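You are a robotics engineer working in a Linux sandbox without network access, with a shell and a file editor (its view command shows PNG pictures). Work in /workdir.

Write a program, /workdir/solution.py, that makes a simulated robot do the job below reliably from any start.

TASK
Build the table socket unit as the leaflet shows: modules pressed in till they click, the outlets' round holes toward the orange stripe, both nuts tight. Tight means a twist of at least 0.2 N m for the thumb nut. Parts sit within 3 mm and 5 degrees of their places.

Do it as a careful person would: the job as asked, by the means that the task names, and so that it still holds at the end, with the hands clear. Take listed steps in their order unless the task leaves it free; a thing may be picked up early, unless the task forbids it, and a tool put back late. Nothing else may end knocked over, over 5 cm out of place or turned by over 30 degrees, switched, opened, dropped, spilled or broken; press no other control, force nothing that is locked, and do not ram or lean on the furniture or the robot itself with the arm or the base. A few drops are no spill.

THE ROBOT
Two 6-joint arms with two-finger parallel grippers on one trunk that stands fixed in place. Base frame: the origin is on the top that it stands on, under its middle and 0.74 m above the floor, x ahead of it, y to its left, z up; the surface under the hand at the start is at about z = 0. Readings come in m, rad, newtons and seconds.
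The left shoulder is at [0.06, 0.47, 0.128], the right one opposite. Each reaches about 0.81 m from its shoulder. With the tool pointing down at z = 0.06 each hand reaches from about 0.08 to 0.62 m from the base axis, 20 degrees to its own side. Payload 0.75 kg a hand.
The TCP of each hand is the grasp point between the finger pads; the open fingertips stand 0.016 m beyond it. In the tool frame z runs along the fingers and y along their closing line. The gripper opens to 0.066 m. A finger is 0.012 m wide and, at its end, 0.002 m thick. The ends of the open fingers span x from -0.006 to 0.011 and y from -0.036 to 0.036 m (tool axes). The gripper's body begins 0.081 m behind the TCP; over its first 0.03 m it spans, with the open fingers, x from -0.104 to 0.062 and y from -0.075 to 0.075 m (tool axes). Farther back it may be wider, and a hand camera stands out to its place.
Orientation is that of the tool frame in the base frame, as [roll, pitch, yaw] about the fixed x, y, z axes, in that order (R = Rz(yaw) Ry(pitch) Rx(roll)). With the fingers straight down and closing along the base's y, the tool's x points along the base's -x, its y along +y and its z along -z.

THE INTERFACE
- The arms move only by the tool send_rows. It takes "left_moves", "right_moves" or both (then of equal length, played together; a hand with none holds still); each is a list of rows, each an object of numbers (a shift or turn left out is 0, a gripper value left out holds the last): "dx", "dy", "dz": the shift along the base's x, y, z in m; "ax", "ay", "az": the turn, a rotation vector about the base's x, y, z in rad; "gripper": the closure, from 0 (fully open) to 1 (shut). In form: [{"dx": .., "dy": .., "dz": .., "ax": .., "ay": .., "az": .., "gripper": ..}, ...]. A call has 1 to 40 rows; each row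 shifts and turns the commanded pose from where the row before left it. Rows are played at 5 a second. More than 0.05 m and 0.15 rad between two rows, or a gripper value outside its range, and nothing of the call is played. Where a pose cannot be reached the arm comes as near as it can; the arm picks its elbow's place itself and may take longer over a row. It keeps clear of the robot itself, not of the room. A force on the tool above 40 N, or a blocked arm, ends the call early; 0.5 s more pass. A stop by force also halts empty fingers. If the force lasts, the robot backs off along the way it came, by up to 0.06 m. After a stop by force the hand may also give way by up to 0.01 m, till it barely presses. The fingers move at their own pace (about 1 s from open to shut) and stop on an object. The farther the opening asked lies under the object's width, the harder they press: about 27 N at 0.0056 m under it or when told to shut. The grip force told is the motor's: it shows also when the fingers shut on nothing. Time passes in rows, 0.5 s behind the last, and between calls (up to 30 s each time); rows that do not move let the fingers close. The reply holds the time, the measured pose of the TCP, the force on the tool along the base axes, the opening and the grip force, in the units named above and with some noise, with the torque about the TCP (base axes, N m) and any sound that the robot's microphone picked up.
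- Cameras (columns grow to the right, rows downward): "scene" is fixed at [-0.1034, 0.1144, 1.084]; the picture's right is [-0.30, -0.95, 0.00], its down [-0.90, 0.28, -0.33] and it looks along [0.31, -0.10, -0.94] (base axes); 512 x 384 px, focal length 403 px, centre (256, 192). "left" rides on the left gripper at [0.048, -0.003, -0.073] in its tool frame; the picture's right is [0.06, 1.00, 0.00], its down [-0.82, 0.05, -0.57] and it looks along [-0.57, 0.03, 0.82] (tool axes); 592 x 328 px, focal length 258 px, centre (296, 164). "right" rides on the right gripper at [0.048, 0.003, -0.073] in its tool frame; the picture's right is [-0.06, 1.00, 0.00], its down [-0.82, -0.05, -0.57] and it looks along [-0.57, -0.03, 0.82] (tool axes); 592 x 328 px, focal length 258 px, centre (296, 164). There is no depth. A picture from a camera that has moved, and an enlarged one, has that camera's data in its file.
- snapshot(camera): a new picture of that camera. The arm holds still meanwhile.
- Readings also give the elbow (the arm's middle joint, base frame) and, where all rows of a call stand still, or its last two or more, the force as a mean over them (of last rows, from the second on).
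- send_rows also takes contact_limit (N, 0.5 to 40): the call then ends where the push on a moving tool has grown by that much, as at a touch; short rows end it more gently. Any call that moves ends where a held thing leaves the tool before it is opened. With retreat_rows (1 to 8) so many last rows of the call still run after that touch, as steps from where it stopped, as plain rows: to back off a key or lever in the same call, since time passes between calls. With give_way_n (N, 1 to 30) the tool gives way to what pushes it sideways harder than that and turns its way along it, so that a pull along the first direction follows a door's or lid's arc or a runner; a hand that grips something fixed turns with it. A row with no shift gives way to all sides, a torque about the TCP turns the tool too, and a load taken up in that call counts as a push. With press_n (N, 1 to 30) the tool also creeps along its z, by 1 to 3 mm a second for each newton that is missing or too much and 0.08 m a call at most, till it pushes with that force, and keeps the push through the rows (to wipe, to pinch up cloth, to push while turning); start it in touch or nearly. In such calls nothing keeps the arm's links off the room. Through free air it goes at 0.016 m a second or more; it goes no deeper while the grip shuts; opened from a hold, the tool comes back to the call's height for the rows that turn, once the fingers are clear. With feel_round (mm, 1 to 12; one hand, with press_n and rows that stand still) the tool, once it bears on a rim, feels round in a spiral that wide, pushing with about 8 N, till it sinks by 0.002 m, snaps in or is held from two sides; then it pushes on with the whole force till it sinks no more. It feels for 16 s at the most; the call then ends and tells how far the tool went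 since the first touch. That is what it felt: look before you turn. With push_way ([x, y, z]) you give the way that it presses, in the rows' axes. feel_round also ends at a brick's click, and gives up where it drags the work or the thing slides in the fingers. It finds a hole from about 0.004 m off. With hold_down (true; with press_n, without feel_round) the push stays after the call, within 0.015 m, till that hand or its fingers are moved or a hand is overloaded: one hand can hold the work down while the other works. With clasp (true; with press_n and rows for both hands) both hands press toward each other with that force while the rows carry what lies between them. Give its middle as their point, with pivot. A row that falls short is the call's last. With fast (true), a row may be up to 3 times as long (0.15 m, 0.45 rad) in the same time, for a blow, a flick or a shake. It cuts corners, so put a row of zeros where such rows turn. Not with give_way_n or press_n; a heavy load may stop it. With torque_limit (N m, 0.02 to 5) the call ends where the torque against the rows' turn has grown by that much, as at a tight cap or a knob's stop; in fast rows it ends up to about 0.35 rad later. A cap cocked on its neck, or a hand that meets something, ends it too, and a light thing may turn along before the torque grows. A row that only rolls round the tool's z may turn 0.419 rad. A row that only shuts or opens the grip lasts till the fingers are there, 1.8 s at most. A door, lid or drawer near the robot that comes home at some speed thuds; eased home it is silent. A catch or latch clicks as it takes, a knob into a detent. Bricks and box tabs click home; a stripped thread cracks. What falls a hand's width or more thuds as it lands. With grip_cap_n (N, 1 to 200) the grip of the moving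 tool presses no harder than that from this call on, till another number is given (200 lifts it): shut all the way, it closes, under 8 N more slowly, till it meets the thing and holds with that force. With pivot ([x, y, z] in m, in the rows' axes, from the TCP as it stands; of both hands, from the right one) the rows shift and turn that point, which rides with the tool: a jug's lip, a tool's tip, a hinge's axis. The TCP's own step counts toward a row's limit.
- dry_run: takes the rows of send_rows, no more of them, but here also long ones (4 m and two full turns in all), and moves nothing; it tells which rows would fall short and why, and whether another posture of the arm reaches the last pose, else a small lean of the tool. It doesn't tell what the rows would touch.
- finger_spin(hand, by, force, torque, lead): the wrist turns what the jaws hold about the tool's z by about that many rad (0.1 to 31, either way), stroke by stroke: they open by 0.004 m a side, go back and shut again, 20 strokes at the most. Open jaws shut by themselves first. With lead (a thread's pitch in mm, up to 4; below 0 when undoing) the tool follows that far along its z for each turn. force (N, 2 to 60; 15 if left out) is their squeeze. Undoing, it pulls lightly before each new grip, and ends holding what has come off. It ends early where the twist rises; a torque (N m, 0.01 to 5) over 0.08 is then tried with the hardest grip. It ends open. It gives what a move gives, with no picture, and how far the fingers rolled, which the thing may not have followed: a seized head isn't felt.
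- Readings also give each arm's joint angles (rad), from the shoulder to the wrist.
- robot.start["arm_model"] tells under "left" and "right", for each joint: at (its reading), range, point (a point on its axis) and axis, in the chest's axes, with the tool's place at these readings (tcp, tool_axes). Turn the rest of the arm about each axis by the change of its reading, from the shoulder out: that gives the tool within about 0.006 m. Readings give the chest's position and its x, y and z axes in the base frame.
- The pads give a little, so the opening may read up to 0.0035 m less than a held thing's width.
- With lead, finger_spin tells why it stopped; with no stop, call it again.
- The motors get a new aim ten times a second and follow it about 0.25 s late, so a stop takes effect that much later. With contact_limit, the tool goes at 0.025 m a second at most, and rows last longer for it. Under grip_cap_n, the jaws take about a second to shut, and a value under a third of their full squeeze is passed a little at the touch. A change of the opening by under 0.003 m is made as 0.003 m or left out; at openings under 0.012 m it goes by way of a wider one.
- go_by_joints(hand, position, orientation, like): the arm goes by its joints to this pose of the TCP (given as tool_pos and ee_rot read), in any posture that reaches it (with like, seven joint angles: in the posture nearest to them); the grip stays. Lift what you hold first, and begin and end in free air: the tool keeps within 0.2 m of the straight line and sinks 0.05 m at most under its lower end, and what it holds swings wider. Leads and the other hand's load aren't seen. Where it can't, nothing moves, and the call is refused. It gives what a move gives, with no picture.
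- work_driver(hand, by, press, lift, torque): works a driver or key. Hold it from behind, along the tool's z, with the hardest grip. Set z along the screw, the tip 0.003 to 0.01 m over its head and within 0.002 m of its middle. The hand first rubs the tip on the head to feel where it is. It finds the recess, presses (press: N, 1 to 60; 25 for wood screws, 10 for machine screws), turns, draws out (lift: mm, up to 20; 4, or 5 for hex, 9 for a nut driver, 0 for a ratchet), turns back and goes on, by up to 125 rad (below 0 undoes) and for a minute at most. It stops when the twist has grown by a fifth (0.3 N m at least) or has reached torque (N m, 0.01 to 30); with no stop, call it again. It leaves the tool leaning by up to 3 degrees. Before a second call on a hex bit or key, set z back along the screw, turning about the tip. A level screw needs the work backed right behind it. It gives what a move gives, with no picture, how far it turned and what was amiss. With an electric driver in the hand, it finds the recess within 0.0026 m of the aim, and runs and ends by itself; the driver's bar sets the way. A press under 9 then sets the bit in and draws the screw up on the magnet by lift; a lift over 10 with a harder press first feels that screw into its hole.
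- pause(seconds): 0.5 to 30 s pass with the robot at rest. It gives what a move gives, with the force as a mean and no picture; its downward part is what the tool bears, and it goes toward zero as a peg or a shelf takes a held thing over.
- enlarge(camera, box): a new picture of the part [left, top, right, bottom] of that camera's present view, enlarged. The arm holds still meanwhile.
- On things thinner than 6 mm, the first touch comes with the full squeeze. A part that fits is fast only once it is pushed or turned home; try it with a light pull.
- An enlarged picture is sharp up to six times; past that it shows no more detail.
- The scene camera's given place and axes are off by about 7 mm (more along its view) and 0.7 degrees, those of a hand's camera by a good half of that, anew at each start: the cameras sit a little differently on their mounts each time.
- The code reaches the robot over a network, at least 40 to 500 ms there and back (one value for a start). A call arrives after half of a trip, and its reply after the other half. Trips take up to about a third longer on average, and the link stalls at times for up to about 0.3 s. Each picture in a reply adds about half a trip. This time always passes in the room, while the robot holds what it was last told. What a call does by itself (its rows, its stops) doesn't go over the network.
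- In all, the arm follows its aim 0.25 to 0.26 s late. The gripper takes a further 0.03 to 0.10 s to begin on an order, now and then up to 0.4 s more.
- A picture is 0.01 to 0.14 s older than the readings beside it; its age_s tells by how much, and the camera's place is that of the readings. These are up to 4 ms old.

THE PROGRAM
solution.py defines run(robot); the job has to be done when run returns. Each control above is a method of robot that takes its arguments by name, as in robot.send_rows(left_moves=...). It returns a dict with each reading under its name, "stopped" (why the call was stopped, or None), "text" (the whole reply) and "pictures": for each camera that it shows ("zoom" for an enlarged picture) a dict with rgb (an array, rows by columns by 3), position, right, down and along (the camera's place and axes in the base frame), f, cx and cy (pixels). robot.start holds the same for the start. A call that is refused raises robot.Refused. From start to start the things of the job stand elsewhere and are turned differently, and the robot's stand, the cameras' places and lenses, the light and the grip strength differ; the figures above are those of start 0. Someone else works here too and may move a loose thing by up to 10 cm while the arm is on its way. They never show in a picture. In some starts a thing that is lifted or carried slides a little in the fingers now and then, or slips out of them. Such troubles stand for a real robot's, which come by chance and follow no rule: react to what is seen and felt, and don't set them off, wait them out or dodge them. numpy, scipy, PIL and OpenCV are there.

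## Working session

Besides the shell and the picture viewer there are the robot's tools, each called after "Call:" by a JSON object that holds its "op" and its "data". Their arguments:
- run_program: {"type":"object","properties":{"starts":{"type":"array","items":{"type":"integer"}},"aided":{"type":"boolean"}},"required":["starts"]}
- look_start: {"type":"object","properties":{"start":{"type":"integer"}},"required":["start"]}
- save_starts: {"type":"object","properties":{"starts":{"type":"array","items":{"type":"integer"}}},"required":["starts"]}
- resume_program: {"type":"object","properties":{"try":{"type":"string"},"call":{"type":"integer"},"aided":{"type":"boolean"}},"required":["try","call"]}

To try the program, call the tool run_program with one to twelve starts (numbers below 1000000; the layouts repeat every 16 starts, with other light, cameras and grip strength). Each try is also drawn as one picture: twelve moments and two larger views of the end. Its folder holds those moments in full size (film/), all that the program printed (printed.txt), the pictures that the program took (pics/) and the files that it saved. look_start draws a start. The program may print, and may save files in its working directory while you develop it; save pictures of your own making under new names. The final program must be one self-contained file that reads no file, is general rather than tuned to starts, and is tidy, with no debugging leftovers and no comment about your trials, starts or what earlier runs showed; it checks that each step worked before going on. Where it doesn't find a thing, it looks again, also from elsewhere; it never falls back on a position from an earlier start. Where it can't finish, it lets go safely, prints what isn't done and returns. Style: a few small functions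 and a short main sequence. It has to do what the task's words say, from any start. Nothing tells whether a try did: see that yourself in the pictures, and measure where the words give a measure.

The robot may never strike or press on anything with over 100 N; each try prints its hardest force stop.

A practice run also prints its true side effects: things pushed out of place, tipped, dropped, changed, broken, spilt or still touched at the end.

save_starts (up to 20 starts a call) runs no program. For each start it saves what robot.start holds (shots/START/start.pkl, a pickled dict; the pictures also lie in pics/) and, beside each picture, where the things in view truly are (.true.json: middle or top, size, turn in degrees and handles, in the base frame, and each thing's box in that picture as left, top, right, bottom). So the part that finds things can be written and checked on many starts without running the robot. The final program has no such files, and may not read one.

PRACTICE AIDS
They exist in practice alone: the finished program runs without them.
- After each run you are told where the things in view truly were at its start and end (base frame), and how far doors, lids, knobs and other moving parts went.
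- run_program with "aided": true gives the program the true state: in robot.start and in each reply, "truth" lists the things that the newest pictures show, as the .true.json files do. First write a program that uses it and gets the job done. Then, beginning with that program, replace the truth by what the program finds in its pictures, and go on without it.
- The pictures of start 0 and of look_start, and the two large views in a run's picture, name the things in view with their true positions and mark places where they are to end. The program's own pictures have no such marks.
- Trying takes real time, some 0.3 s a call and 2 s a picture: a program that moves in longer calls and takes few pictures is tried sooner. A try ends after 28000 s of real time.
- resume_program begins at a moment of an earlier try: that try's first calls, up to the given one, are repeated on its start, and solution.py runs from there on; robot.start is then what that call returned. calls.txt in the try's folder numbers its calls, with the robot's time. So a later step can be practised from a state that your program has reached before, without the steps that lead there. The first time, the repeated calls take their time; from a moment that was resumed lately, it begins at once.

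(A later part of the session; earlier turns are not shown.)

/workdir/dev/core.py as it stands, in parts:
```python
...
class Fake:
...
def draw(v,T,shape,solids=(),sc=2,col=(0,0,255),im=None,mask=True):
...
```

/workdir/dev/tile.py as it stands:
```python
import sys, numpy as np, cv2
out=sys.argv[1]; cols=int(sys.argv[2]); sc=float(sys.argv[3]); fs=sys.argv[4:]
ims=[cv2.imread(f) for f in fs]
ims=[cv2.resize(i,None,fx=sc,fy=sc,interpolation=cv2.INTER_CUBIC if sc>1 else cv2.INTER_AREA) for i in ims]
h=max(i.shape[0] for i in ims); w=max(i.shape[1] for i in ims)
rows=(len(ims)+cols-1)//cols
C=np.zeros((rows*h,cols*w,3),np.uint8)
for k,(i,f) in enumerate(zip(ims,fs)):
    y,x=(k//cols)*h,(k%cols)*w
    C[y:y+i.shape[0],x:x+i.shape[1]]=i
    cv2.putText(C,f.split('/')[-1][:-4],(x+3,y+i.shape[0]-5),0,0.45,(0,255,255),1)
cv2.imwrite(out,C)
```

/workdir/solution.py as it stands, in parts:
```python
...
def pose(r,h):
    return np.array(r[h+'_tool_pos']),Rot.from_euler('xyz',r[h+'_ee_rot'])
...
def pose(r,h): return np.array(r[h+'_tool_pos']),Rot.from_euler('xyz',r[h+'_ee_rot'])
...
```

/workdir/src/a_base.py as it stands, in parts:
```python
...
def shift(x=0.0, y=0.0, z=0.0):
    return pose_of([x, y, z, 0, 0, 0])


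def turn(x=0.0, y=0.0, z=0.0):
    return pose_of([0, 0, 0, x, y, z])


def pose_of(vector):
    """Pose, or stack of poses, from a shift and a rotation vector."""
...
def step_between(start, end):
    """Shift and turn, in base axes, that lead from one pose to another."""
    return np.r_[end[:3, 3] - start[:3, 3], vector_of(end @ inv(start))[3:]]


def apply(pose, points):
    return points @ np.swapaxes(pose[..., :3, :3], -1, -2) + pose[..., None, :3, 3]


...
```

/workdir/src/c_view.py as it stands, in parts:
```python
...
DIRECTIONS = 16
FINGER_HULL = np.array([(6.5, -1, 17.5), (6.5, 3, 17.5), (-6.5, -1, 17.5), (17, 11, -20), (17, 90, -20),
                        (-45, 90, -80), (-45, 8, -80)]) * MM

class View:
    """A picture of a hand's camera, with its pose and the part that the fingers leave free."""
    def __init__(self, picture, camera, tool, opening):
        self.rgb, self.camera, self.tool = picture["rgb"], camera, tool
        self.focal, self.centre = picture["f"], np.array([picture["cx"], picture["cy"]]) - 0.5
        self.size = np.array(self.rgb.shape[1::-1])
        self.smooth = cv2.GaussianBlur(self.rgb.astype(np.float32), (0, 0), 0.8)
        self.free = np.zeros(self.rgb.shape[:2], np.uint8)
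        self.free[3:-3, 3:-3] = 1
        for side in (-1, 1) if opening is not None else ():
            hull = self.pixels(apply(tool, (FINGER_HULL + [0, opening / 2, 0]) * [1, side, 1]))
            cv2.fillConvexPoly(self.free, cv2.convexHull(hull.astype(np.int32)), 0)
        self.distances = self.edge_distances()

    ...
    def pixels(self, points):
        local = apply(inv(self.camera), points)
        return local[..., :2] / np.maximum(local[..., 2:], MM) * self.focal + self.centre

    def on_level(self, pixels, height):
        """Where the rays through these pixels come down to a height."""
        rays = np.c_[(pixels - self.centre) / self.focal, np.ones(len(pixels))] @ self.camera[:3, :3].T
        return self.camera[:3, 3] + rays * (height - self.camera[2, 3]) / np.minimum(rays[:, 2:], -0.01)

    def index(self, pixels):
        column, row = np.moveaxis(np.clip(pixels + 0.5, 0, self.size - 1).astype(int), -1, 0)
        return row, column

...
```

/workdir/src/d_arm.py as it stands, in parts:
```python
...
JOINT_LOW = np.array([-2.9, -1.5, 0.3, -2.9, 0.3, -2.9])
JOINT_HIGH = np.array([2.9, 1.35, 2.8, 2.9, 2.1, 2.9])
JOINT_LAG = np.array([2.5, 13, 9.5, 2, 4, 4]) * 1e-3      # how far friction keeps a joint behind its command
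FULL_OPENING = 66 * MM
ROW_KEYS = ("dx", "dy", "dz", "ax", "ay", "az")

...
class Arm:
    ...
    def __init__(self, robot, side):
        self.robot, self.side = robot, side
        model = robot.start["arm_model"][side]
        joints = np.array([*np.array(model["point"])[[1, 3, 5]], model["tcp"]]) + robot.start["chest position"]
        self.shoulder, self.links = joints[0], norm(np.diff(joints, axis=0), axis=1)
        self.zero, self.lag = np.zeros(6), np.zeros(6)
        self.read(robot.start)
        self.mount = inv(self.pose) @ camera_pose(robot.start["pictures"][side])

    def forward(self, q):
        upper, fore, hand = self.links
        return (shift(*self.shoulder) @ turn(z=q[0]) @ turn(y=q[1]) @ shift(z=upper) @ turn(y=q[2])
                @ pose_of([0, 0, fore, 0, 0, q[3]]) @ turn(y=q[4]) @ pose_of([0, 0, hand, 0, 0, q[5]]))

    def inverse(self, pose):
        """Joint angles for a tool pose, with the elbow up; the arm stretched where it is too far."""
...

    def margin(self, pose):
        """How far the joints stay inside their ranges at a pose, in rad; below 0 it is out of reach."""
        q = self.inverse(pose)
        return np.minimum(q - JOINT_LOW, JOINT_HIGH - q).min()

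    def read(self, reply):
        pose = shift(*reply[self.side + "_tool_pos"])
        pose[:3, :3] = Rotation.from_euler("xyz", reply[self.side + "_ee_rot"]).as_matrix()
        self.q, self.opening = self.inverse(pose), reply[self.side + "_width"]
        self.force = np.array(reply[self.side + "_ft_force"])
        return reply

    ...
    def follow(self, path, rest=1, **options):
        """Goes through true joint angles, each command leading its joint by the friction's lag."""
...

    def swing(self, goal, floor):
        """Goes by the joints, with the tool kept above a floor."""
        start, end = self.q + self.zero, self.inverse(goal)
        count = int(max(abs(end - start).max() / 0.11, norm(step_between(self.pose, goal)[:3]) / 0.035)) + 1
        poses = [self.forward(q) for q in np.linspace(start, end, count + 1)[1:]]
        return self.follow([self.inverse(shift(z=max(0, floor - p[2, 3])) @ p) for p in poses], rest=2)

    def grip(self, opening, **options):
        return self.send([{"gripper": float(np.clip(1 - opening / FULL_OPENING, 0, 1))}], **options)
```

```bash
cd /workdir && python - <<'EOF'
import pickle
for s in range(16):
    st=pickle.load(open(f'shots/{s}/start.pkl','rb'))
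    print(s,st['left_tool_pos'],st['left_ee_rot'],st['right_tool_pos'],st['right_ee_rot'],st['pictures']['left']['f'],st['pictures']['right']['f'],st['pictures']['left']['rgb'].shape, st['pictures']['scene']['position'].round(2))
EOF
python dev/tile.py dev/a.png 3 1 shots/1/pics/000_scene.png shots/5/pics/000_scene.png shots/9/pics/000_scene.png shots/13/pics/000_scene.png shots/14/pics/000_scene.png shots/15/pics/000_scene.png
```

```text
0 [0.3956, 0.4704, 0.2034] [-3.142, -0.012, -3.141] [0.3587, -0.4102, 0.3234] [-3.136, -0.011, 3.141] 257.9 257.9 (328, 592, 3) [-0.1   0.11  1.08]
1 [0.3507, 0.0402, 0.2307] [3.128, -0.011, 3.136] [0.3238, -0.2652, 0.2931] [-3.133, -0.011, 3.142] 257.9 257.9 (328, 592, 3) [-0.53  1.36  0.84]
2 [0.3446, 0.0738, 0.2523] [3.128, -0.009, 3.137] [0.2959, -0.1924, 0.2564] [-3.131, -0.007, -3.138] 257.9 257.9 (328, 592, 3) [-0.03  0.06  1.05]
3 [0.3303, 0.1232, 0.254] [3.128, -0.01, 3.137] [0.3095, -0.1679, 0.2336] [-3.131, -0.009, -3.136] 257.9 257.9 (328, 592, 3) [0.1  0.13 1.06]
4 [0.347, 0.0605, 0.2321] [3.129, -0.009, 3.135] [0.3178, -0.2714, 0.3069] [-3.135, -0.01, -3.138] 257.9 257.9 (328, 592, 3) [-0.06  0.2   1.41]
5 [0.3406, 0.0872, 0.2308] [3.129, -0.012, 3.135] [0.2871, -0.2056, 0.2769] [-3.131, -0.009, -3.138] 257.9 257.9 (328, 592, 3) [-0.58  0.83  0.65]
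6 [0.3967, 0.4712, 0.2803] [3.14, -0.014, -3.141] [0.3134, -0.455, 0.2872] [-3.14, -0.01, -3.14] 257.9 257.9 (328, 592, 3) [-0.14 -0.42  0.97]
7 [0.2774, 0.0792, 0.2804] [3.126, -0.007, 3.136] [0.3608, -0.2092, 0.233] [-3.131, -0.012, -3.138] 257.9 257.9 (328, 592, 3) [0.06 0.26 1.04]
8 [0.2767, 0.0809, 0.2807] [3.126, -0.009, 3.136] [0.3269, -0.261, 0.2644] [-3.131, -0.011, -3.14] 257.9 257.9 (328, 592, 3) [-0.12 -0.1   1.03]
9 [0.3961, 0.471, 0.2539] [3.14, -0.014, -3.142] [0.3252, -0.4402, 0.2601] [-3.138, -0.011, -3.14] 257.9 257.9 (328, 592, 3) [-0.36  0.95  0.87]
10 [0.2731, 0.0931, 0.286] [3.129, -0.007, 3.135] [0.2906, -0.2017, 0.2822] [-3.129, -0.009, -3.138] 257.9 257.9 (328, 592, 3) [-0.06 -0.23  1.38]
11 [0.342, 0.0849, 0.2581] [3.129, -0.009, 3.134] [0.2957, -0.1934, 0.2839] [-3.133, -0.007, -3.136] 257.9 257.9 (328, 592, 3) [0.05 0.07 1.07]
12 [0.2871, 0.0258, 0.2306] [3.126, -0.009, 3.137] [0.3865, -0.4055, 0.2934] [-3.139, -0.011, -3.141] 257.9 257.9 (328, 592, 3) [0.01 0.08 1.06]
13 [0.3244, 0.1393, 0.2715] [3.131, -0.008, 3.136] [0.3404, -0.0934, 0.2319] [-3.128, -0.011, -3.138] 257.9 257.9 (328, 592, 3) [ 0.03 -0.27  1.02]
14 [0.3481, 0.0548, 0.2315] [3.126, -0.01, 3.135] [0.313, -0.1634, 0.2334] [-3.133, -0.009, -3.136] 257.9 257.9 (328, 592, 3) [-0.52  1.37  0.77]
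15 [0.3365, 0.103, 0.2323] [3.128, -0.01, 3.136] [0.3106, -0.1689, 0.2789] [-3.131, -0.009, -3.138] 257.9 257.9 (328, 592, 3) [-0.34  0.7   1.11]
```

View /workdir/dev/a.png

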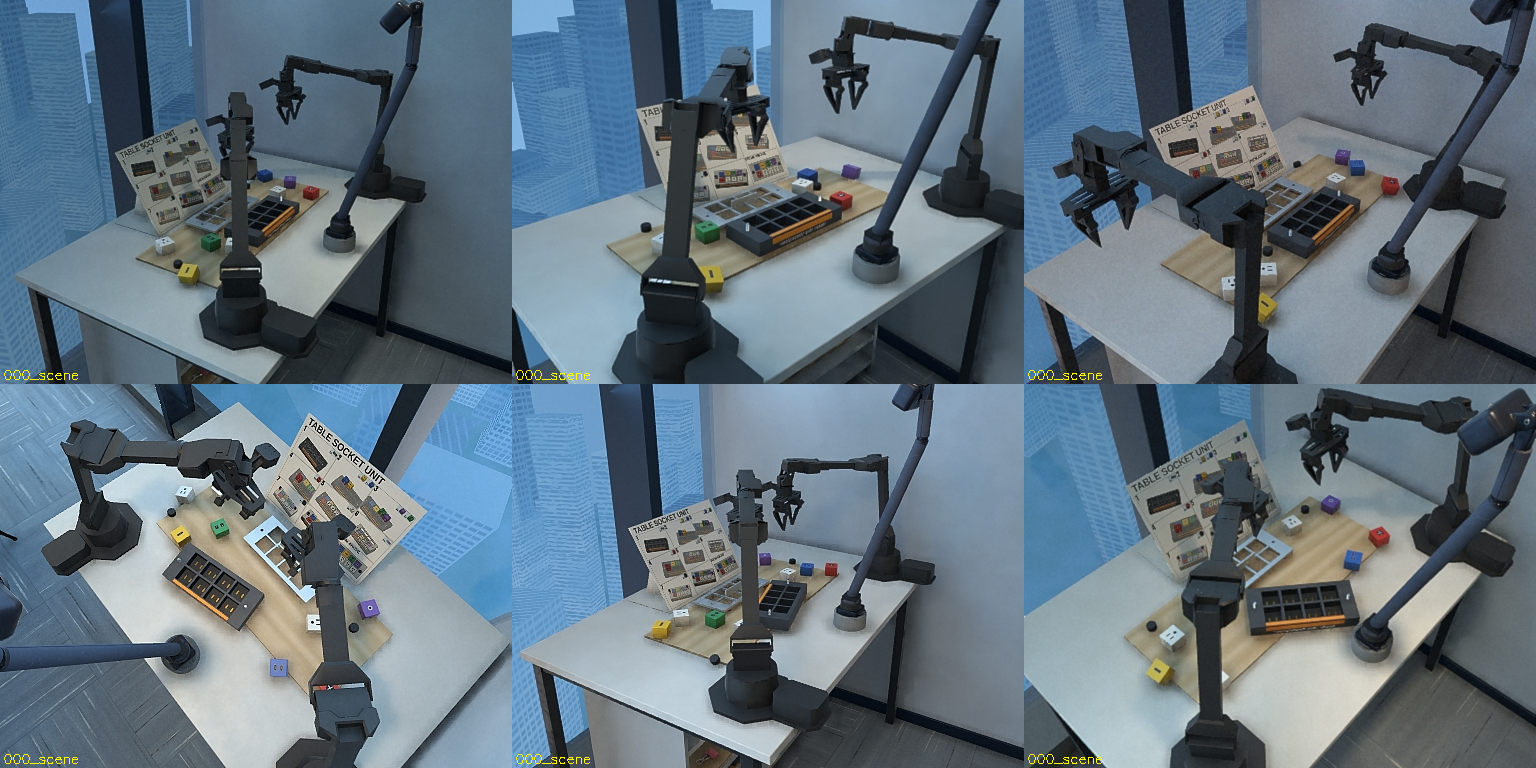

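```bash
cd /workdir && python - <<'EOF'
import re
p='src/c_view.py'; s=open(p).read()
s=s.replace('''FINGER_HULL = np.array([(6.5, -1, 17.5), (6.5, 3, 17.5), (-6.5, -1, 17.5), (17, 11, -20), (17, 90, -20),
                        (-45, 90, -80), (-45, 8, -80)]) * MM''','''FINGER_RIM = np.array([(-45, 10, -80), (-6, -0.7, 17), (6, -0.7, 17), (6, 2.5, 17), (19, 14, -30), (19, 90, -30),
                       (-45, 120, -80)]) * MM''')
s=s.replace('''            hull = self.pixels(apply(tool, (FINGER_HULL + [0, opening / 2, 0]) * [1, side, 1]))
            cv2.fillConvexPoly(self.free, cv2.convexHull(hull.astype(np.int32)), 0)''','''            rim = self.pixels(apply(tool, (FINGER_RIM + [0, opening / 2, 0]) * [1, side, 1]))
            cv2.fillPoly(self.free, [rim.astype(np.int32)], 0)''')
open(p,'w').write(s)
EOF
cat > dev/build.sh <<'EOF'
#!/bin/bash
# usage: build.sh [experiment file]
cd /workdir; cat src/[a-y]_*.py ${1:-src/z_main.py} > solution.py; python -m py_compile solution.py
EOF
chmod +x dev/build.sh
cat > dev/e_collect.py <<'EOF'
import pickle
def run(robot):
    arms={h:Arm(robot,h) for h in ('left','right')}
    out=[]; truth={}
    def note(r):
        for t in r.get('truth',[]): truth[(t['name'],round(t['centre'][0],2),round(t['centre'][1],2))]=t
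    note(robot.start)
    def snap(a,tag):
        r=robot.snapshot(camera=a.side); note(r); p=dict(r['pictures'][a.side]); p['rgb']=cv2.imencode('.png',p['rgb'])[1]
        out.append(dict(tag=tag,side=a.side,q=a.q,opening=a.opening,pic=p,truth=r['truth']))
    def at(x,y,z,yaw=0,lean=0): return shift(x,y,z)@turn(z=yaw)@DOWN@turn(y=-lean)
    def go(a,T,floor=.14):
        if a.margin(T)<0: print('margin',a.side,T[:3,3].round(2),a.inverse(T).round(2))
        r=a.swing(T,floor)
        if r['stopped']: print(r['stopped'])
    for a in arms.values():
        s=np.sign(a.shoulder[1]); go(a,at(.30,s*.40,.28),.22); snap(a,'survey')
    for a in arms.values():
        s=np.sign(a.shoulder[1])
        for x,y,z in ((.17,.30,.27),(.30,.18,.26),(.17,.06,.23)):
            go(a,at(x,s*y,z),.2); snap(a,'survey')
        H=[t for t in truth.values() if 'housing' in t['name']][0]; c=np.array(H['centre'])
        rad=np.arctan2(*(c-a.shoulder)[1::-1])
        for dy,z,yaw,lean in ((.05,.17,0,0),(.04,.15,rad,.45),(.08,.20,rad-s*1.3,0),(.06,.13,rad+s*.9,.3),(.10,.24,rad,.2)):
            go(a,at(c[0],c[1]+s*dy,z,yaw,lean),.12); snap(a,'calib')
        for t in list(truth.values()):
            c=np.array(t['centre']); rad=np.arctan2(*(c-a.shoulder)[1::-1])
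            if ('module' in t['name'] or 'nut' in t['name']) and (c[1]-H['centre'][1])*s>0:
                lean=.0
                while a.margin(at(c[0],c[1],.115,rad,lean))<0 and lean<.6: lean+=.1
                go(a,at(c[0],c[1],.115,rad,lean),.115); snap(a,t['name'])
            if 'plate' in t['name']:
                go(a,at(c[0]-.02,c[1]+s*.05,.15,rad,.3)); snap(a,t['name'])
        if s>0:
            go(a,at(.36,.08,.25,0,.6),.2); snap(a,'leaflet')
            z=robot.enlarge(camera=a.side,box=[148,60,444,224])
        go(a,at(.28,s*.45,.22),.14)
    st={k:v for k,v in robot.start.items()}
    for k in st['pictures']: st['pictures'][k]=dict(st['pictures'][k],rgb=None)
    pickle.dump(dict(start=st,shots=out,truth=list(truth.values())),open('data.pkl','wb'))
    print(len(out),'shots')
EOF
dev/build.sh dev/e_collect.py
```

```text
(no output)
```

Call:
{"op": "run_program", "data": {"starts": [16,17], "aided": true}}

```text
start 16: the program ran to its end; ended at 114 s after 65 calls; force stops 0; side effects: none; picture: runs/010_start16/film.png
truly, at the start (base frame, m): socket housing middle [0.212, -0.028, 0.038], turned -90.0 degrees; face plate middle [0.373, -0.028, 0.03], turned -90.0 degrees; fuse module middle [0.35, -0.365, 0.027], turned 158.0 degrees; outlet module middle [0.197, 0.269, 0.027], turned -39.0 degrees; outlet module middle [0.275, -0.238, 0.027], turned -98.0 degrees; outlet module middle [0.217, 0.353, 0.024], turned -162.0 degrees; charger module middle [0.132, -0.287, 0.025], turned 176.0 degrees; video module middle [0.318, 0.31, 0.027], turned 109.0 degrees; network module middle [0.323, 0.183, 0.027], turned -136.0 degrees; audio module middle [0.244, -0.384, 0.027], turned 99.0 degrees; thumb nut middle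 [0.131, 0.259, 0.014], turned 167.0 degrees; thumb nut middle [0.439, -0.274, 0.018], turned -166.0 degrees; socket kit board middle [0.29, -0.028, 0.009], turned -90.0 degrees; socket unit leaflet middle [0.559, -0.018, 0.133], turned -91.0 degrees
truly, at the end (base frame, m): socket housing middle [0.212, -0.028, 0.038], turned -90.0 degrees; face plate middle [0.373, -0.028, 0.03], turned -90.0 degrees; fuse module middle [0.35, -0.365, 0.027], turned 158.0 degrees; outlet module middle [0.197, 0.269, 0.027], turned -39.0 degrees; outlet module middle [0.275, -0.238, 0.027], turned -98.0 degrees; outlet module middle [0.217, 0.353, 0.024], turned -162.0 degrees; charger module middle [0.132, -0.287, 0.025], turned 176.0 degrees; video module middle [0.318, 0.31, 0.027], turned 109.0 degrees; network module middle [0.323, 0.183, 0.027], turned -136.0 degrees; audio module middle [0.244, -0.384, 0.027], turned 99.0 degrees; thumb nut middle [0.131, 0.259, 0.014], turned 167.0 degrees; thumb nut middle [0.439, -0.274, 0.018], turned -166.0 degrees
31 shots

start 17: the program ran to its end; ended at 91 s after 65 calls; force stops 0; side effects: none; picture: runs/010_start17/film.png
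truly, at the start (base frame, m): socket housing middle [0.262, 0.022, 0.038], turned -90.0 degrees; face plate middle [0.423, 0.022, 0.03], turned -90.0 degrees; fuse module middle [0.22, -0.251, 0.027], turned -9.0 degrees; outlet module middle [0.325, -0.188, 0.027], turned -98.0 degrees; outlet module middle [0.432, 0.32, 0.027], turned 67.0 degrees; charger module middle [0.449, -0.305, 0.027], turned 69.0 degrees; video module middle [0.278, 0.401, 0.025], turned -75.0 degrees; network module middle [0.325, 0.232, 0.027], turned -104.0 degrees; audio module middle [0.332, -0.298, 0.027], turned 113.0 degrees; thumb nut middle [0.345, 0.367, 0.018], turned 105.0 degrees; thumb nut middle [0.468, -0.201, 0.018], turned 53.0 degrees; socket kit board middle [0.34, 0.022, 0.009], turned -90.0 degrees; socket unit leaflet middle [0.616, 0.045, 0.133], turned -89.0 degrees
truly, at the end (base frame, m): socket housing middle [0.262, 0.022, 0.038], turned -90.0 degrees; face plate middle [0.423, 0.022, 0.03], turned -90.0 degrees; fuse module middle [0.22, -0.251, 0.027], turned -9.0 degrees; outlet module middle [0.252, 0.215, 0.027], turned 115.0 degrees; outlet module middle [0.325, -0.188, 0.027], turned -98.0 degrees; outlet module middle [0.432, 0.32, 0.027], turned 67.0 degrees; charger module middle [0.449, -0.305, 0.027], turned 69.0 degrees; video module middle [0.278, 0.401, 0.025], turned -75.0 degrees; network module middle [0.325, 0.232, 0.027], turned -104.0 degrees; audio module middle [0.332, -0.298, 0.027], turned 113.0 degrees; thumb nut middle [0.345, 0.367, 0.018], turned 105.0 degrees; thumb nut middle [0.468, -0.201, 0.018], turned 53.0 degrees
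stopped in row 7 (right hand): the arm was blocked (upper arm on something outside); the commanded pose is now the measured one
31 shots
```

```bash
cd /workdir; grep -n -i "stop\|block" runs/010_start17/calls.txt; cat runs/010_start17/calls.txt | tr '\n' ';' | head -c 1800; python dev/tile.py dev/a.png 4 0.8 $(ls runs/010_start17/pics/*.png | grep -v 000_ | head -32)
```

```text
1 3.4 s send_rows;2 3.4 s snapshot;3 5.6 s send_rows;4 5.7 s snapshot;5 8.1 s send_rows;6 8.2 s snapshot;7 10.4 s send_rows;8 10.4 s snapshot;9 12.6 s send_rows;10 12.7 s snapshot;11 14.5 s send_rows;12 14.6 s snapshot;13 17.8 s send_rows;14 17.8 s snapshot;15 21.2 s send_rows;16 21.3 s snapshot;17 26.9 s send_rows;18 27.0 s snapshot;19 30.2 s send_rows;20 30.2 s snapshot;21 32.2 s send_rows;22 32.3 s snapshot;23 34.9 s send_rows;24 35.0 s snapshot;25 37.2 s send_rows;26 37.2 s snapshot;27 39.4 s send_rows;28 39.5 s snapshot;29 41.3 s send_rows;30 41.4 s snapshot;31 43.6 s send_rows;32 43.6 s snapshot;33 47.0 s send_rows;34 47.1 s snapshot;35 47.2 s enlarge;36 50.6 s send_rows;37 52.4 s send_rows;38 52.4 s snapshot;39 54.6 s send_rows;40 54.7 s snapshot;41 56.9 s send_rows;42 57.0 s snapshot;43 58.8 s send_rows;44 58.9 s snapshot;45 62.1 s send_rows;46 62.2 s snapshot;47 65.6 s send_rows;48 65.7 s snapshot;49 71.3 s send_rows;50 71.3 s snapshot;51 74.5 s send_rows;52 74.6 s snapshot;53 76.6 s send_rows;54 76.7 s snapshot;55 79.7 s send_rows;56 79.8 s snapshot;57 81.6 s send_rows;58 81.6 s snapshot;59 83.6 s send_rows;60 83.7 s snapshot;61 85.5 s send_rows;62 85.5 s snapshot;63 88.0 s send_rows;64 88.0 s snapshot;65 91.2 s send_rows;
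```

View /workdir/dev/a.png

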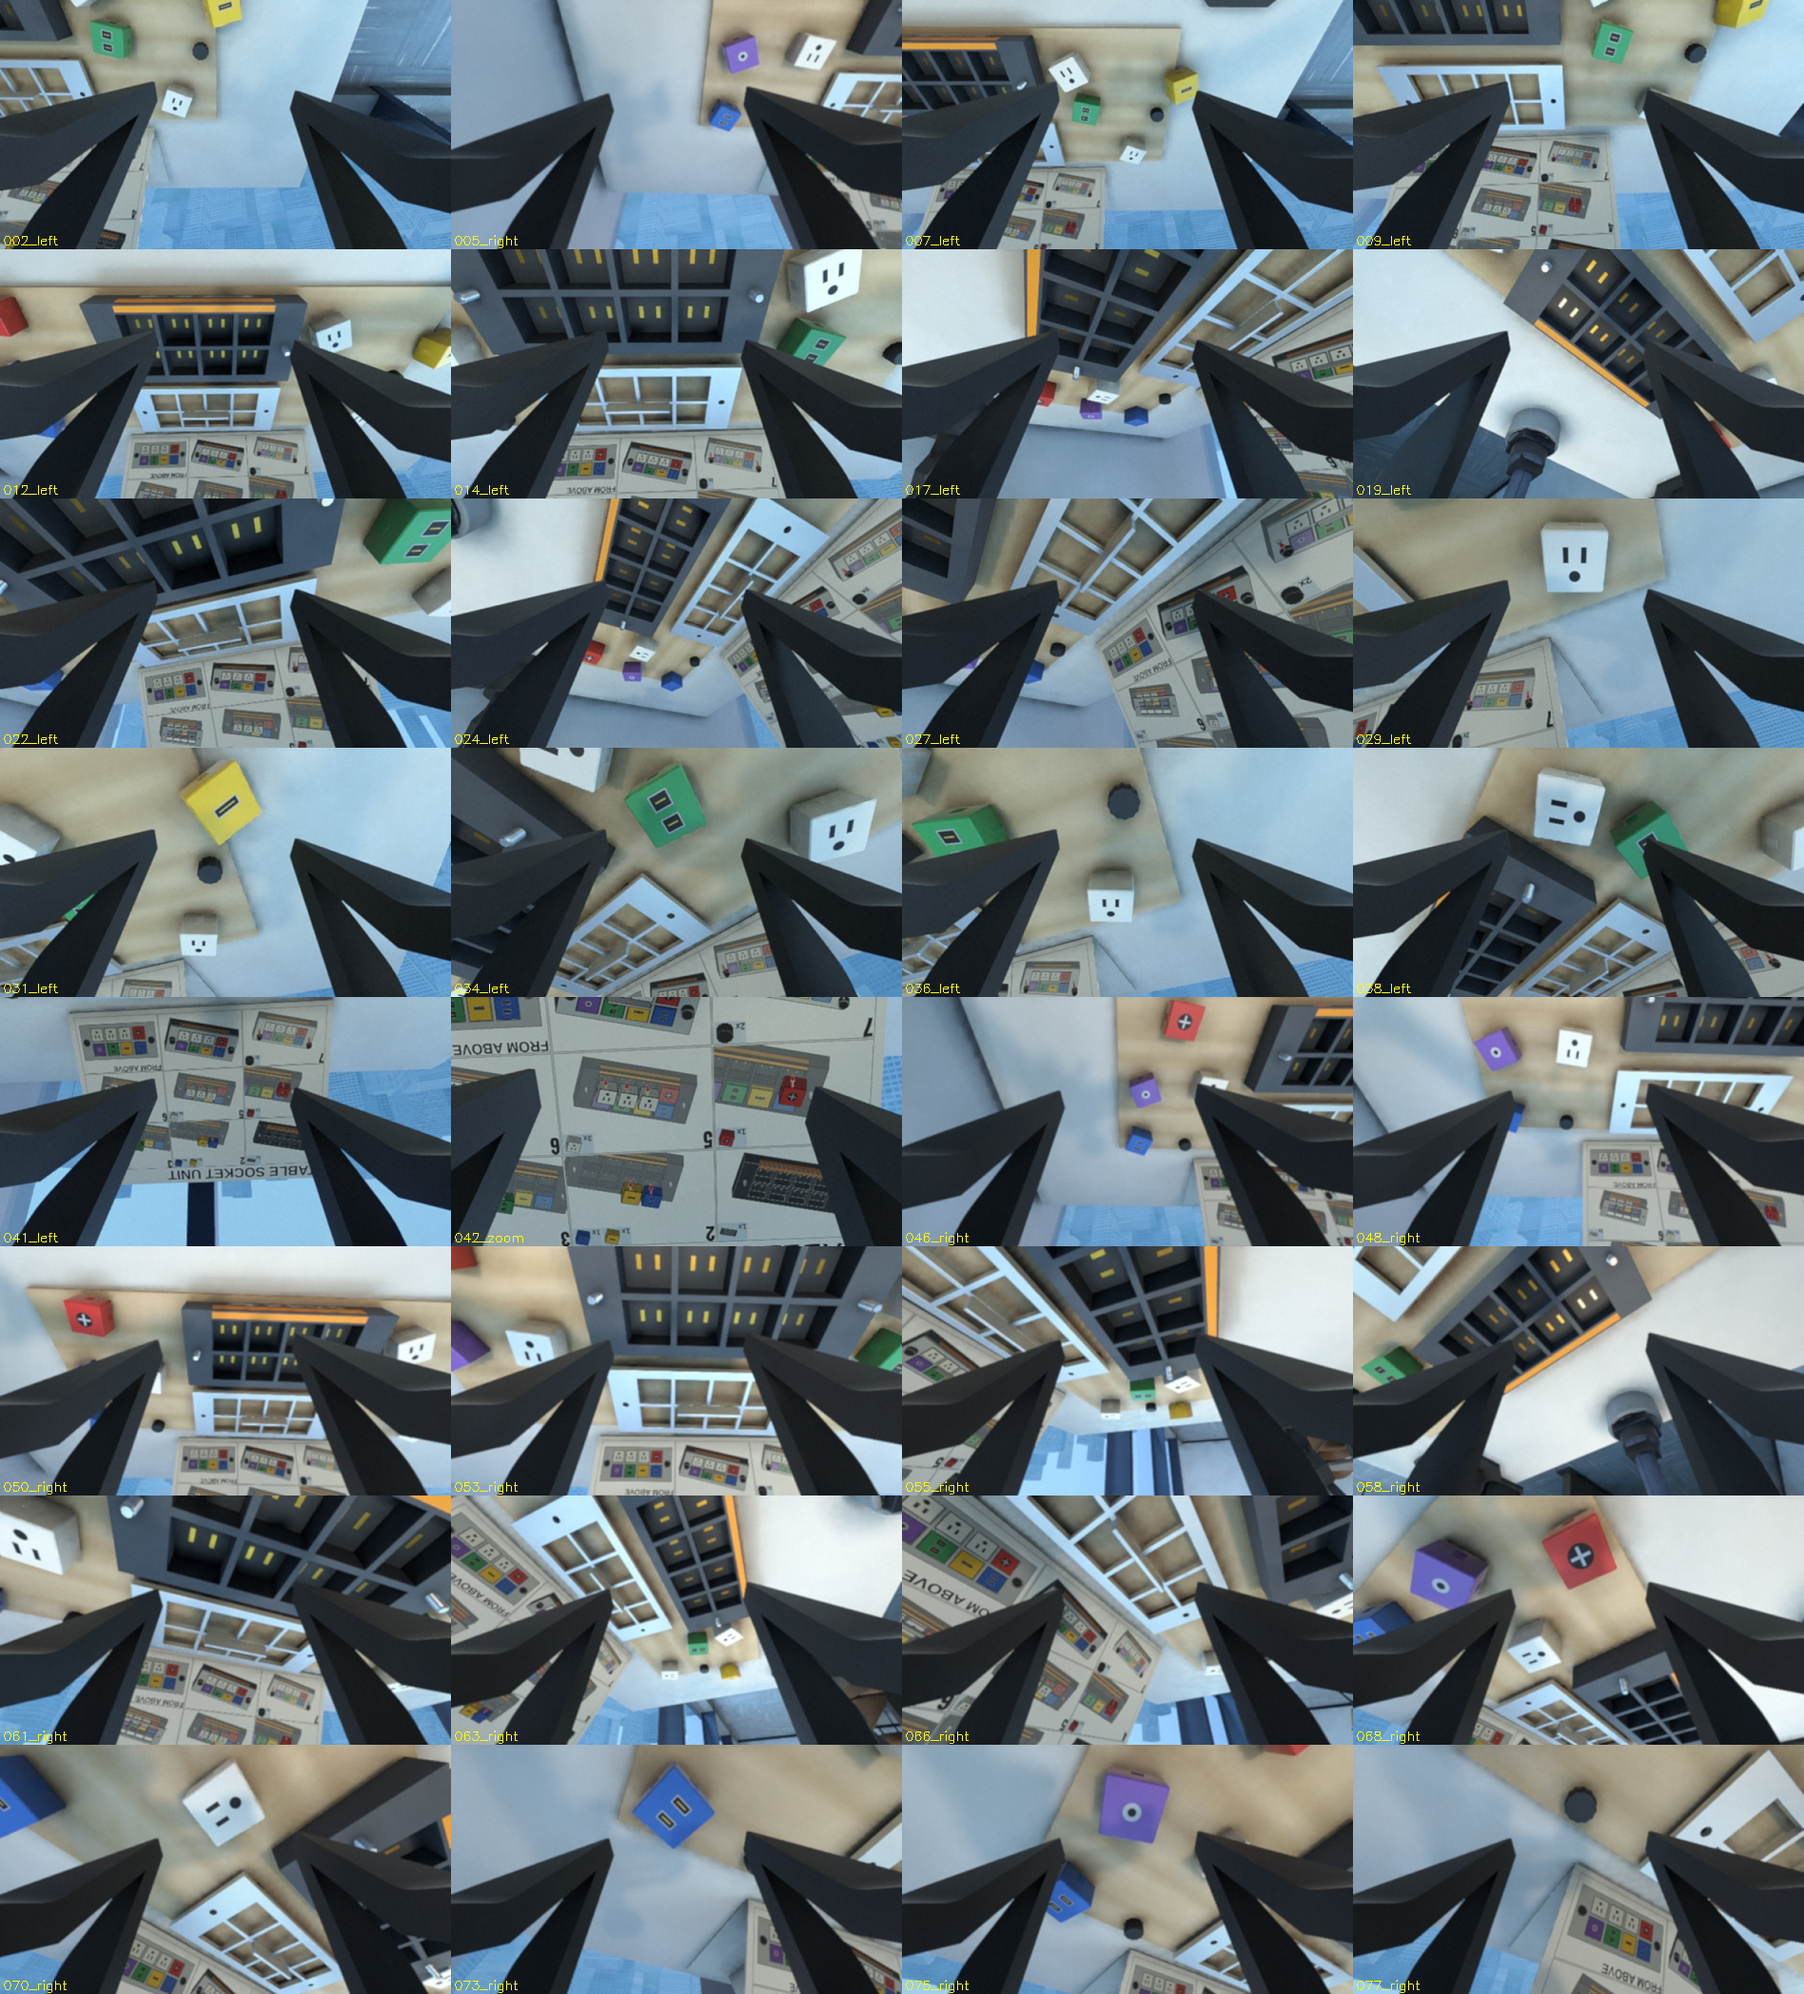

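```bash
cd /workdir && cat > dev/t3.py <<'EOF'
exec(open('/workdir/dev/core.py').read())
for n in (16,17):
    D=pickle.load(open(f'runs/010_start{n}/data.pkl','rb'))
    a=Arm(Fake(D['start']),'right')
    for s in D['shots']:
        if s['side']=='right': print(s['tag'],s['q'],a.forward(s['q'])[:3,3]*100)
EOF
python dev/t3.py; python dev/tile.py dev/a.png 2 1.5 runs/010_start17/film/*07*.png runs/010_start17/film/*10*.png runs/010_start17/pics/005_right.png runs/010_start17/pics/017_left.png; ls runs/010_start17/film
```

```text
survey [ 0.28 -0.16  1.56  0.01  1.74  0.28] [ 29.81 -40.05  28.06]
survey [ 1.   -0.32  1.72 -0.01  1.74  1.  ] [ 16.95 -30.25  27.09]
survey [ 0.88  0.27  1.19 -0.    1.69  0.88] [ 29.99 -17.87  25.74]
survey [1.31 0.43 1.07 0.   1.64 1.31] [16.91 -5.82 22.62]
calib [ 1.2   0.42  1.3  -0.    1.44  1.2 ] [21.24 -8.05 16.49]
calib [ 1.19  0.2   1.72  0.06  0.8  -0.09] [21.04 -7.09 14.68]
calib [ 1.16  0.33  1.31  0.02  1.52 -1.38] [ 21.4  -10.71  19.91]
calib [ 1.31  0.32  1.58 -0.29  1.12  1.08] [21.28 -8.88 12.98]
calib [ 1.14  0.13  1.43  0.03  1.39 -0.11] [ 21.29 -12.47  24.2 ]
face plate [ 0.92  0.47  1.31  0.01  1.07 -0.04] [35.5  -7.84 15.1 ]
fuse module [0.35 0.09 1.86 0.   1.18 0.01] [ 35.   -36.45  12.13]
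outlet module [ 0.82  0.12  1.83 -0.    1.18 -0.01] [ 27.65 -23.87  11.92]
charger module [ 1.19 -0.3   2.21 -0.    1.21 -0.  ] [ 13.37 -28.8   12.  ]
audio module [ 0.45 -0.26  2.19 -0.    1.21  0.01] [ 24.3  -38.31  11.76]
thumb nut [ 0.48  0.48  1.39 -0.    1.27 -0.  ] [ 44.04 -27.32  11.15]
survey [ 0.27 -0.15  1.55  0.01  1.74  0.27] [ 29.96 -40.07  28.19]
survey [ 0.7  -0.25  1.65  0.    1.74  0.71] [ 22.91 -32.78  27.53]
survey [ 0.88  0.27  1.19 -0.    1.68  0.88] [ 30.13 -17.79  25.53]
survey [ 1.32  0.44  1.07 -0.01  1.64  1.31] [16.89 -5.67 22.43]
calib [1.14 0.67 0.92 0.   1.56 1.14] [26.44 -2.58 16.26]
calib [ 1.14  0.41  1.44  0.04  0.86 -0.06] [26.01 -1.98 14.23]
calib [ 1.1   0.57  0.96  0.02  1.64 -1.38] [26.34 -5.69 20.02]
calib [ 1.23  0.54  1.29 -0.27  1.19  1.03] [26.35 -3.84 12.38]
calib [ 1.08  0.36  1.13  0.04  1.46 -0.1 ] [26.37 -7.46 24.39]
face plate [ 0.91  0.71  0.92  0.01  1.21 -0.03] [40.38 -2.88 15.13]
fuse module [ 0.93 -0.05  1.99  0.    1.17 -0.01] [ 22.13 -25.22  12.53]
outlet module [ 0.82  0.35  1.56 -0.    1.23  0.  ] [ 32.57 -18.62  11.63]
charger module [0.41 0.45 1.41 0.   1.27 0.  ] [ 44.71 -30.31  11.83]
audio module [ 0.56  0.15  1.82 -0.    1.17 -0.01] [ 33.39 -30.02  11.53]
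thumb nut [ 0.58  0.69  1.06 -0.    1.4  -0.  ] [ 46.9  -20.21  11.21]
00_0s.png
01_6s.png
02_18s.png
03_27s.png
04_32s.png
05_47s.png
06_52s.png
07_66s.png
08_71s.png
09_77s.png
10_91s.png
11_91s.png
```

View /workdir/runs/010_start17/film.png

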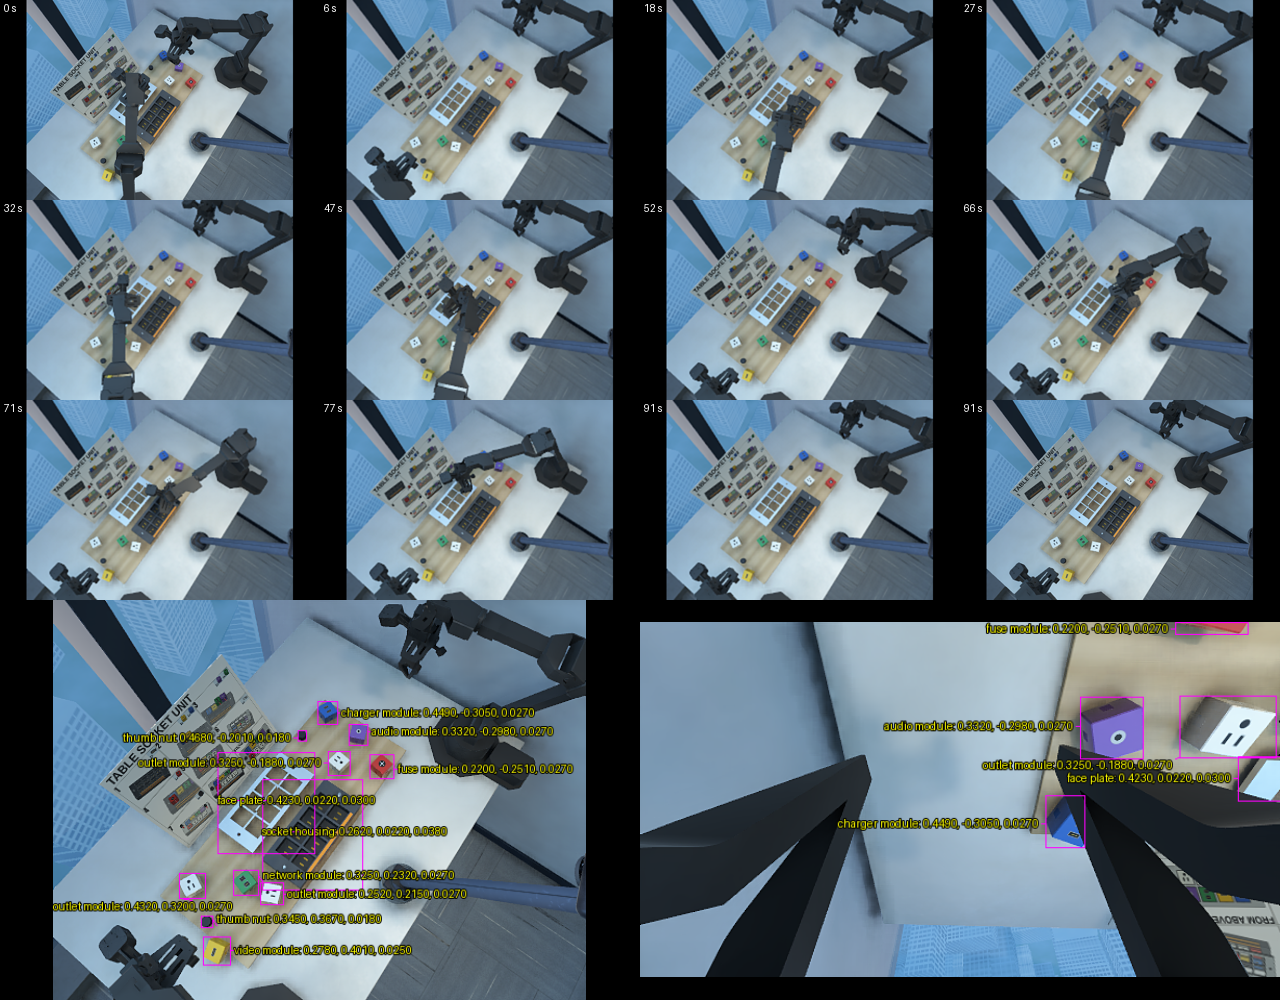

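```bash
cd /workdir
python - <<'EOF'
exec(open('/workdir/dev/core.py').read())
D=pickle.load(open('runs/010_start17/data.pkl','rb'))
a=Arm(Fake(D['start']),'right')
s=[s for s in D['shots'] if s['side']=='right'][0]; a.q=s['q']; p=dict(s['pic'],rgb=cv2.imdecode(s['pic']['rgb'],1))
v=View(p,a.pose@a.mount,a.pose,a.opening)
print(v.on_level(np.array([[141,2],[175,120],[205,250]]),0)*100)
cv2.imwrite('dev/a.png',draw(v,None,None))
EOF
```

```text
[[ 25.91 -57.52   0.  ]
 [ 40.81 -58.38   0.  ]
 [ 71.43 -61.78   0.  ]]
```

View /workdir/dev/a.png

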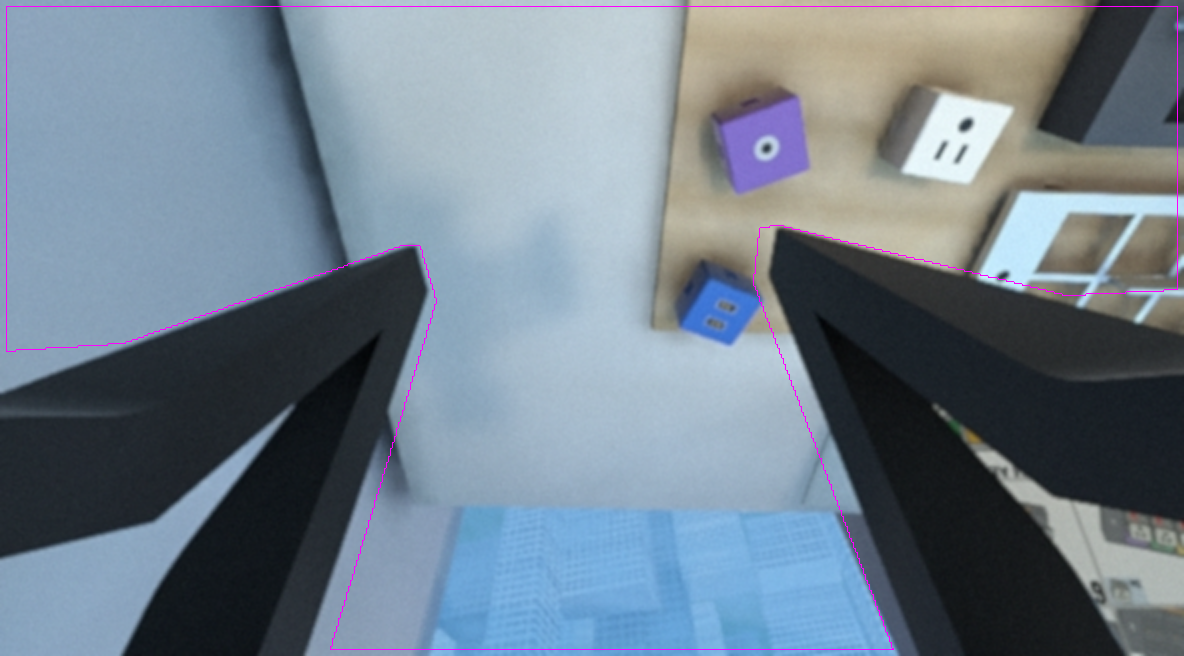

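```bash
cd /workdir && python - <<'EOF'
p='src/d_arm.py'; s=open(p).read()
a=s.index('    def margin(self, pose):'); b=s.index('    def read(self, reply):')
s=s[:a]+'''    def wall_room(self, q):
        """Room between the wall and the elbow, which swings back when the hand works near the shoulder."""
        behind = self.links[0] * np.sin(ELBOW_CRANK - q[1]) + 0.02
        return self.shoulder[1] - behind * np.sin(q[0]) - 0.05 * np.cos(q[0]) - WALL_Y

    def strain(self, pose):
        """How cramped a tool pose is: 0 with room all round, 1 at a joint's end or against something."""
        q, (x, y, z) = self.inverse(pose), apply(pose, HAND_CORNERS).T
        gaps = [self.wall_room(q), y.min() - WALL_Y, z.min() - WORK_TOP, np.hypot(x, y).min() - MAST_RADIUS,
                np.maximum(self.leaflet[0] + 0.7 * z - x, abs(y - self.leaflet[1]) - 0.3).min()]
        room = np.r_[np.minimum(q - JOINT_LOW, JOINT_HIGH - q) / 0.25, np.array(gaps) / 0.02]
        return (np.maximum(1 - room, 0) ** 2).sum()

    def aim(self, point, distance, lean=None, roll=0.0):
        """A pose with the fingers pointing at a point; if no lean is given, the least that is easy."""
        if lean is None:
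            poses = [self.aim(point, distance, lean, roll) for lean in LEANS]
            return poses[np.argmin([self.strain(pose) + lean ** 2 for pose, lean in zip(poses, LEANS)])]
        outward = np.arctan2(*(point - self.shoulder)[1::-1])
        return shift(*point) @ turn(z=outward) @ turn(y=pi - lean) @ pose_of([0, 0, -distance, 0, 0, roll])

'''+s[b:]
a=s.index('    def swing(self, goal, floor):'); b=s.index('    def grip(')
s=s[:a]+'''    def swing(self, goal):
        """Goes up to the carrying height, across by the joints and down to a pose."""
        start, end = self.q + self.zero, self.inverse(goal)
        count = int(max(abs(end - start).max() / 0.11, norm(step_between(self.pose, goal)[:3]) / 0.035)) + 1
        path = []
        for pose in map(self.forward, np.linspace(start, end, count + 1)):
            pose = shift(z=max(0, CARRY_HEIGHT - pose[2, 3])) @ pose
            while self.wall_room(self.inverse(pose)) < 0.01:
                pose = shift(x=2 * MM) @ pose
            path.append(self.inverse(pose))
        return self.follow(path + [end], rest=2)

'''+s[b:]
s=s.replace('''FULL_OPENING = 66 * MM
''','''ELBOW_CRANK = 0.196                                       # the upper arm's angle to the line shoulder - elbow
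HAND_CORNERS = np.array([*product((-104, -20, 62), (-75, 0, 75), (-81, -111)), (75, 0, -60), (0, 0, -200)]) * MM
WALL_Y, WORK_TOP, MAST_RADIUS, CARRY_HEIGHT = -0.59, 0.06, 0.04, 0.125
LEANS = radians([0, 8, -8, 15, -15, 22, -22, 29, -29, 36, -36])
FULL_OPENING = 66 * MM
''')
s=s.replace('''        self.zero, self.lag = np.zeros(6), np.zeros(6)
''','''        self.zero, self.lag, self.leaflet = np.zeros(6), np.zeros(6), (0.5, 0.0)
''')
open(p,'w').write(s)
p='dev/e_collect.py'; s=open(p).read()
a=s.index('    def go(a,T'); b=s.index('    st={k:v')
s=s[:a]+'''    def go(a,T):
        if a.strain(T)>.5: print('strain',a.side,T[:3,3].round(2),a.inverse(T).round(2),round(a.strain(T),2))
        r=a.swing(T)
        if r['stopped']: print(r['stopped'])
    for a in arms.values():
        s=np.sign(a.shoulder[1]); go(a,at(.33,s*.38,.25,0,-.25)); snap(a,'survey')
    for a in arms.values():
        s=np.sign(a.shoulder[1])
        for x,y,z,l in ((.23,.29,.24,-.35),(.33,.18,.25,-.1),(.19,.06,.24,-.1)):
            go(a,at(x,s*y,z,0,l)); snap(a,'survey')
        H=[t for t in truth.values() if 'housing' in t['name']][0]; c=np.array(H['centre'])
        for dy,d,lean,roll in ((.03,.14,.1,1.1),(.02,.12,.5,0),(.06,.12,-.1,-1.2),(.0,.11,.4,2.4),(.05,.19,.15,0)):
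            go(a,a.aim(c+[0,s*dy,0],d,lean,-s*roll)); snap(a,'calib')
        for t in list(truth.values()):
            c=np.array(t['centre'])
            if ('module' in t['name'] or 'nut' in t['name']) and (c[1]-H['centre'][1])*s>0:
                go(a,a.aim(np.r_[c[:2],.04],.075)); snap(a,t['name'])
            if 'plate' in t['name']:
                go(a,a.aim(c+[0,s*.03,0],.12)); snap(a,t['name'])
        if s>0:
            go(a,at(.36,.0,.2,0,.3))
            z=robot.enlarge(camera=a.side,box=[148,40,444,204])
        go(a,at(.33,s*.42,.18))
'''+s[b:]
open(p,'w').write(s)
EOF
dev/build.sh dev/e_collect.py
```

```text
(no output)
```

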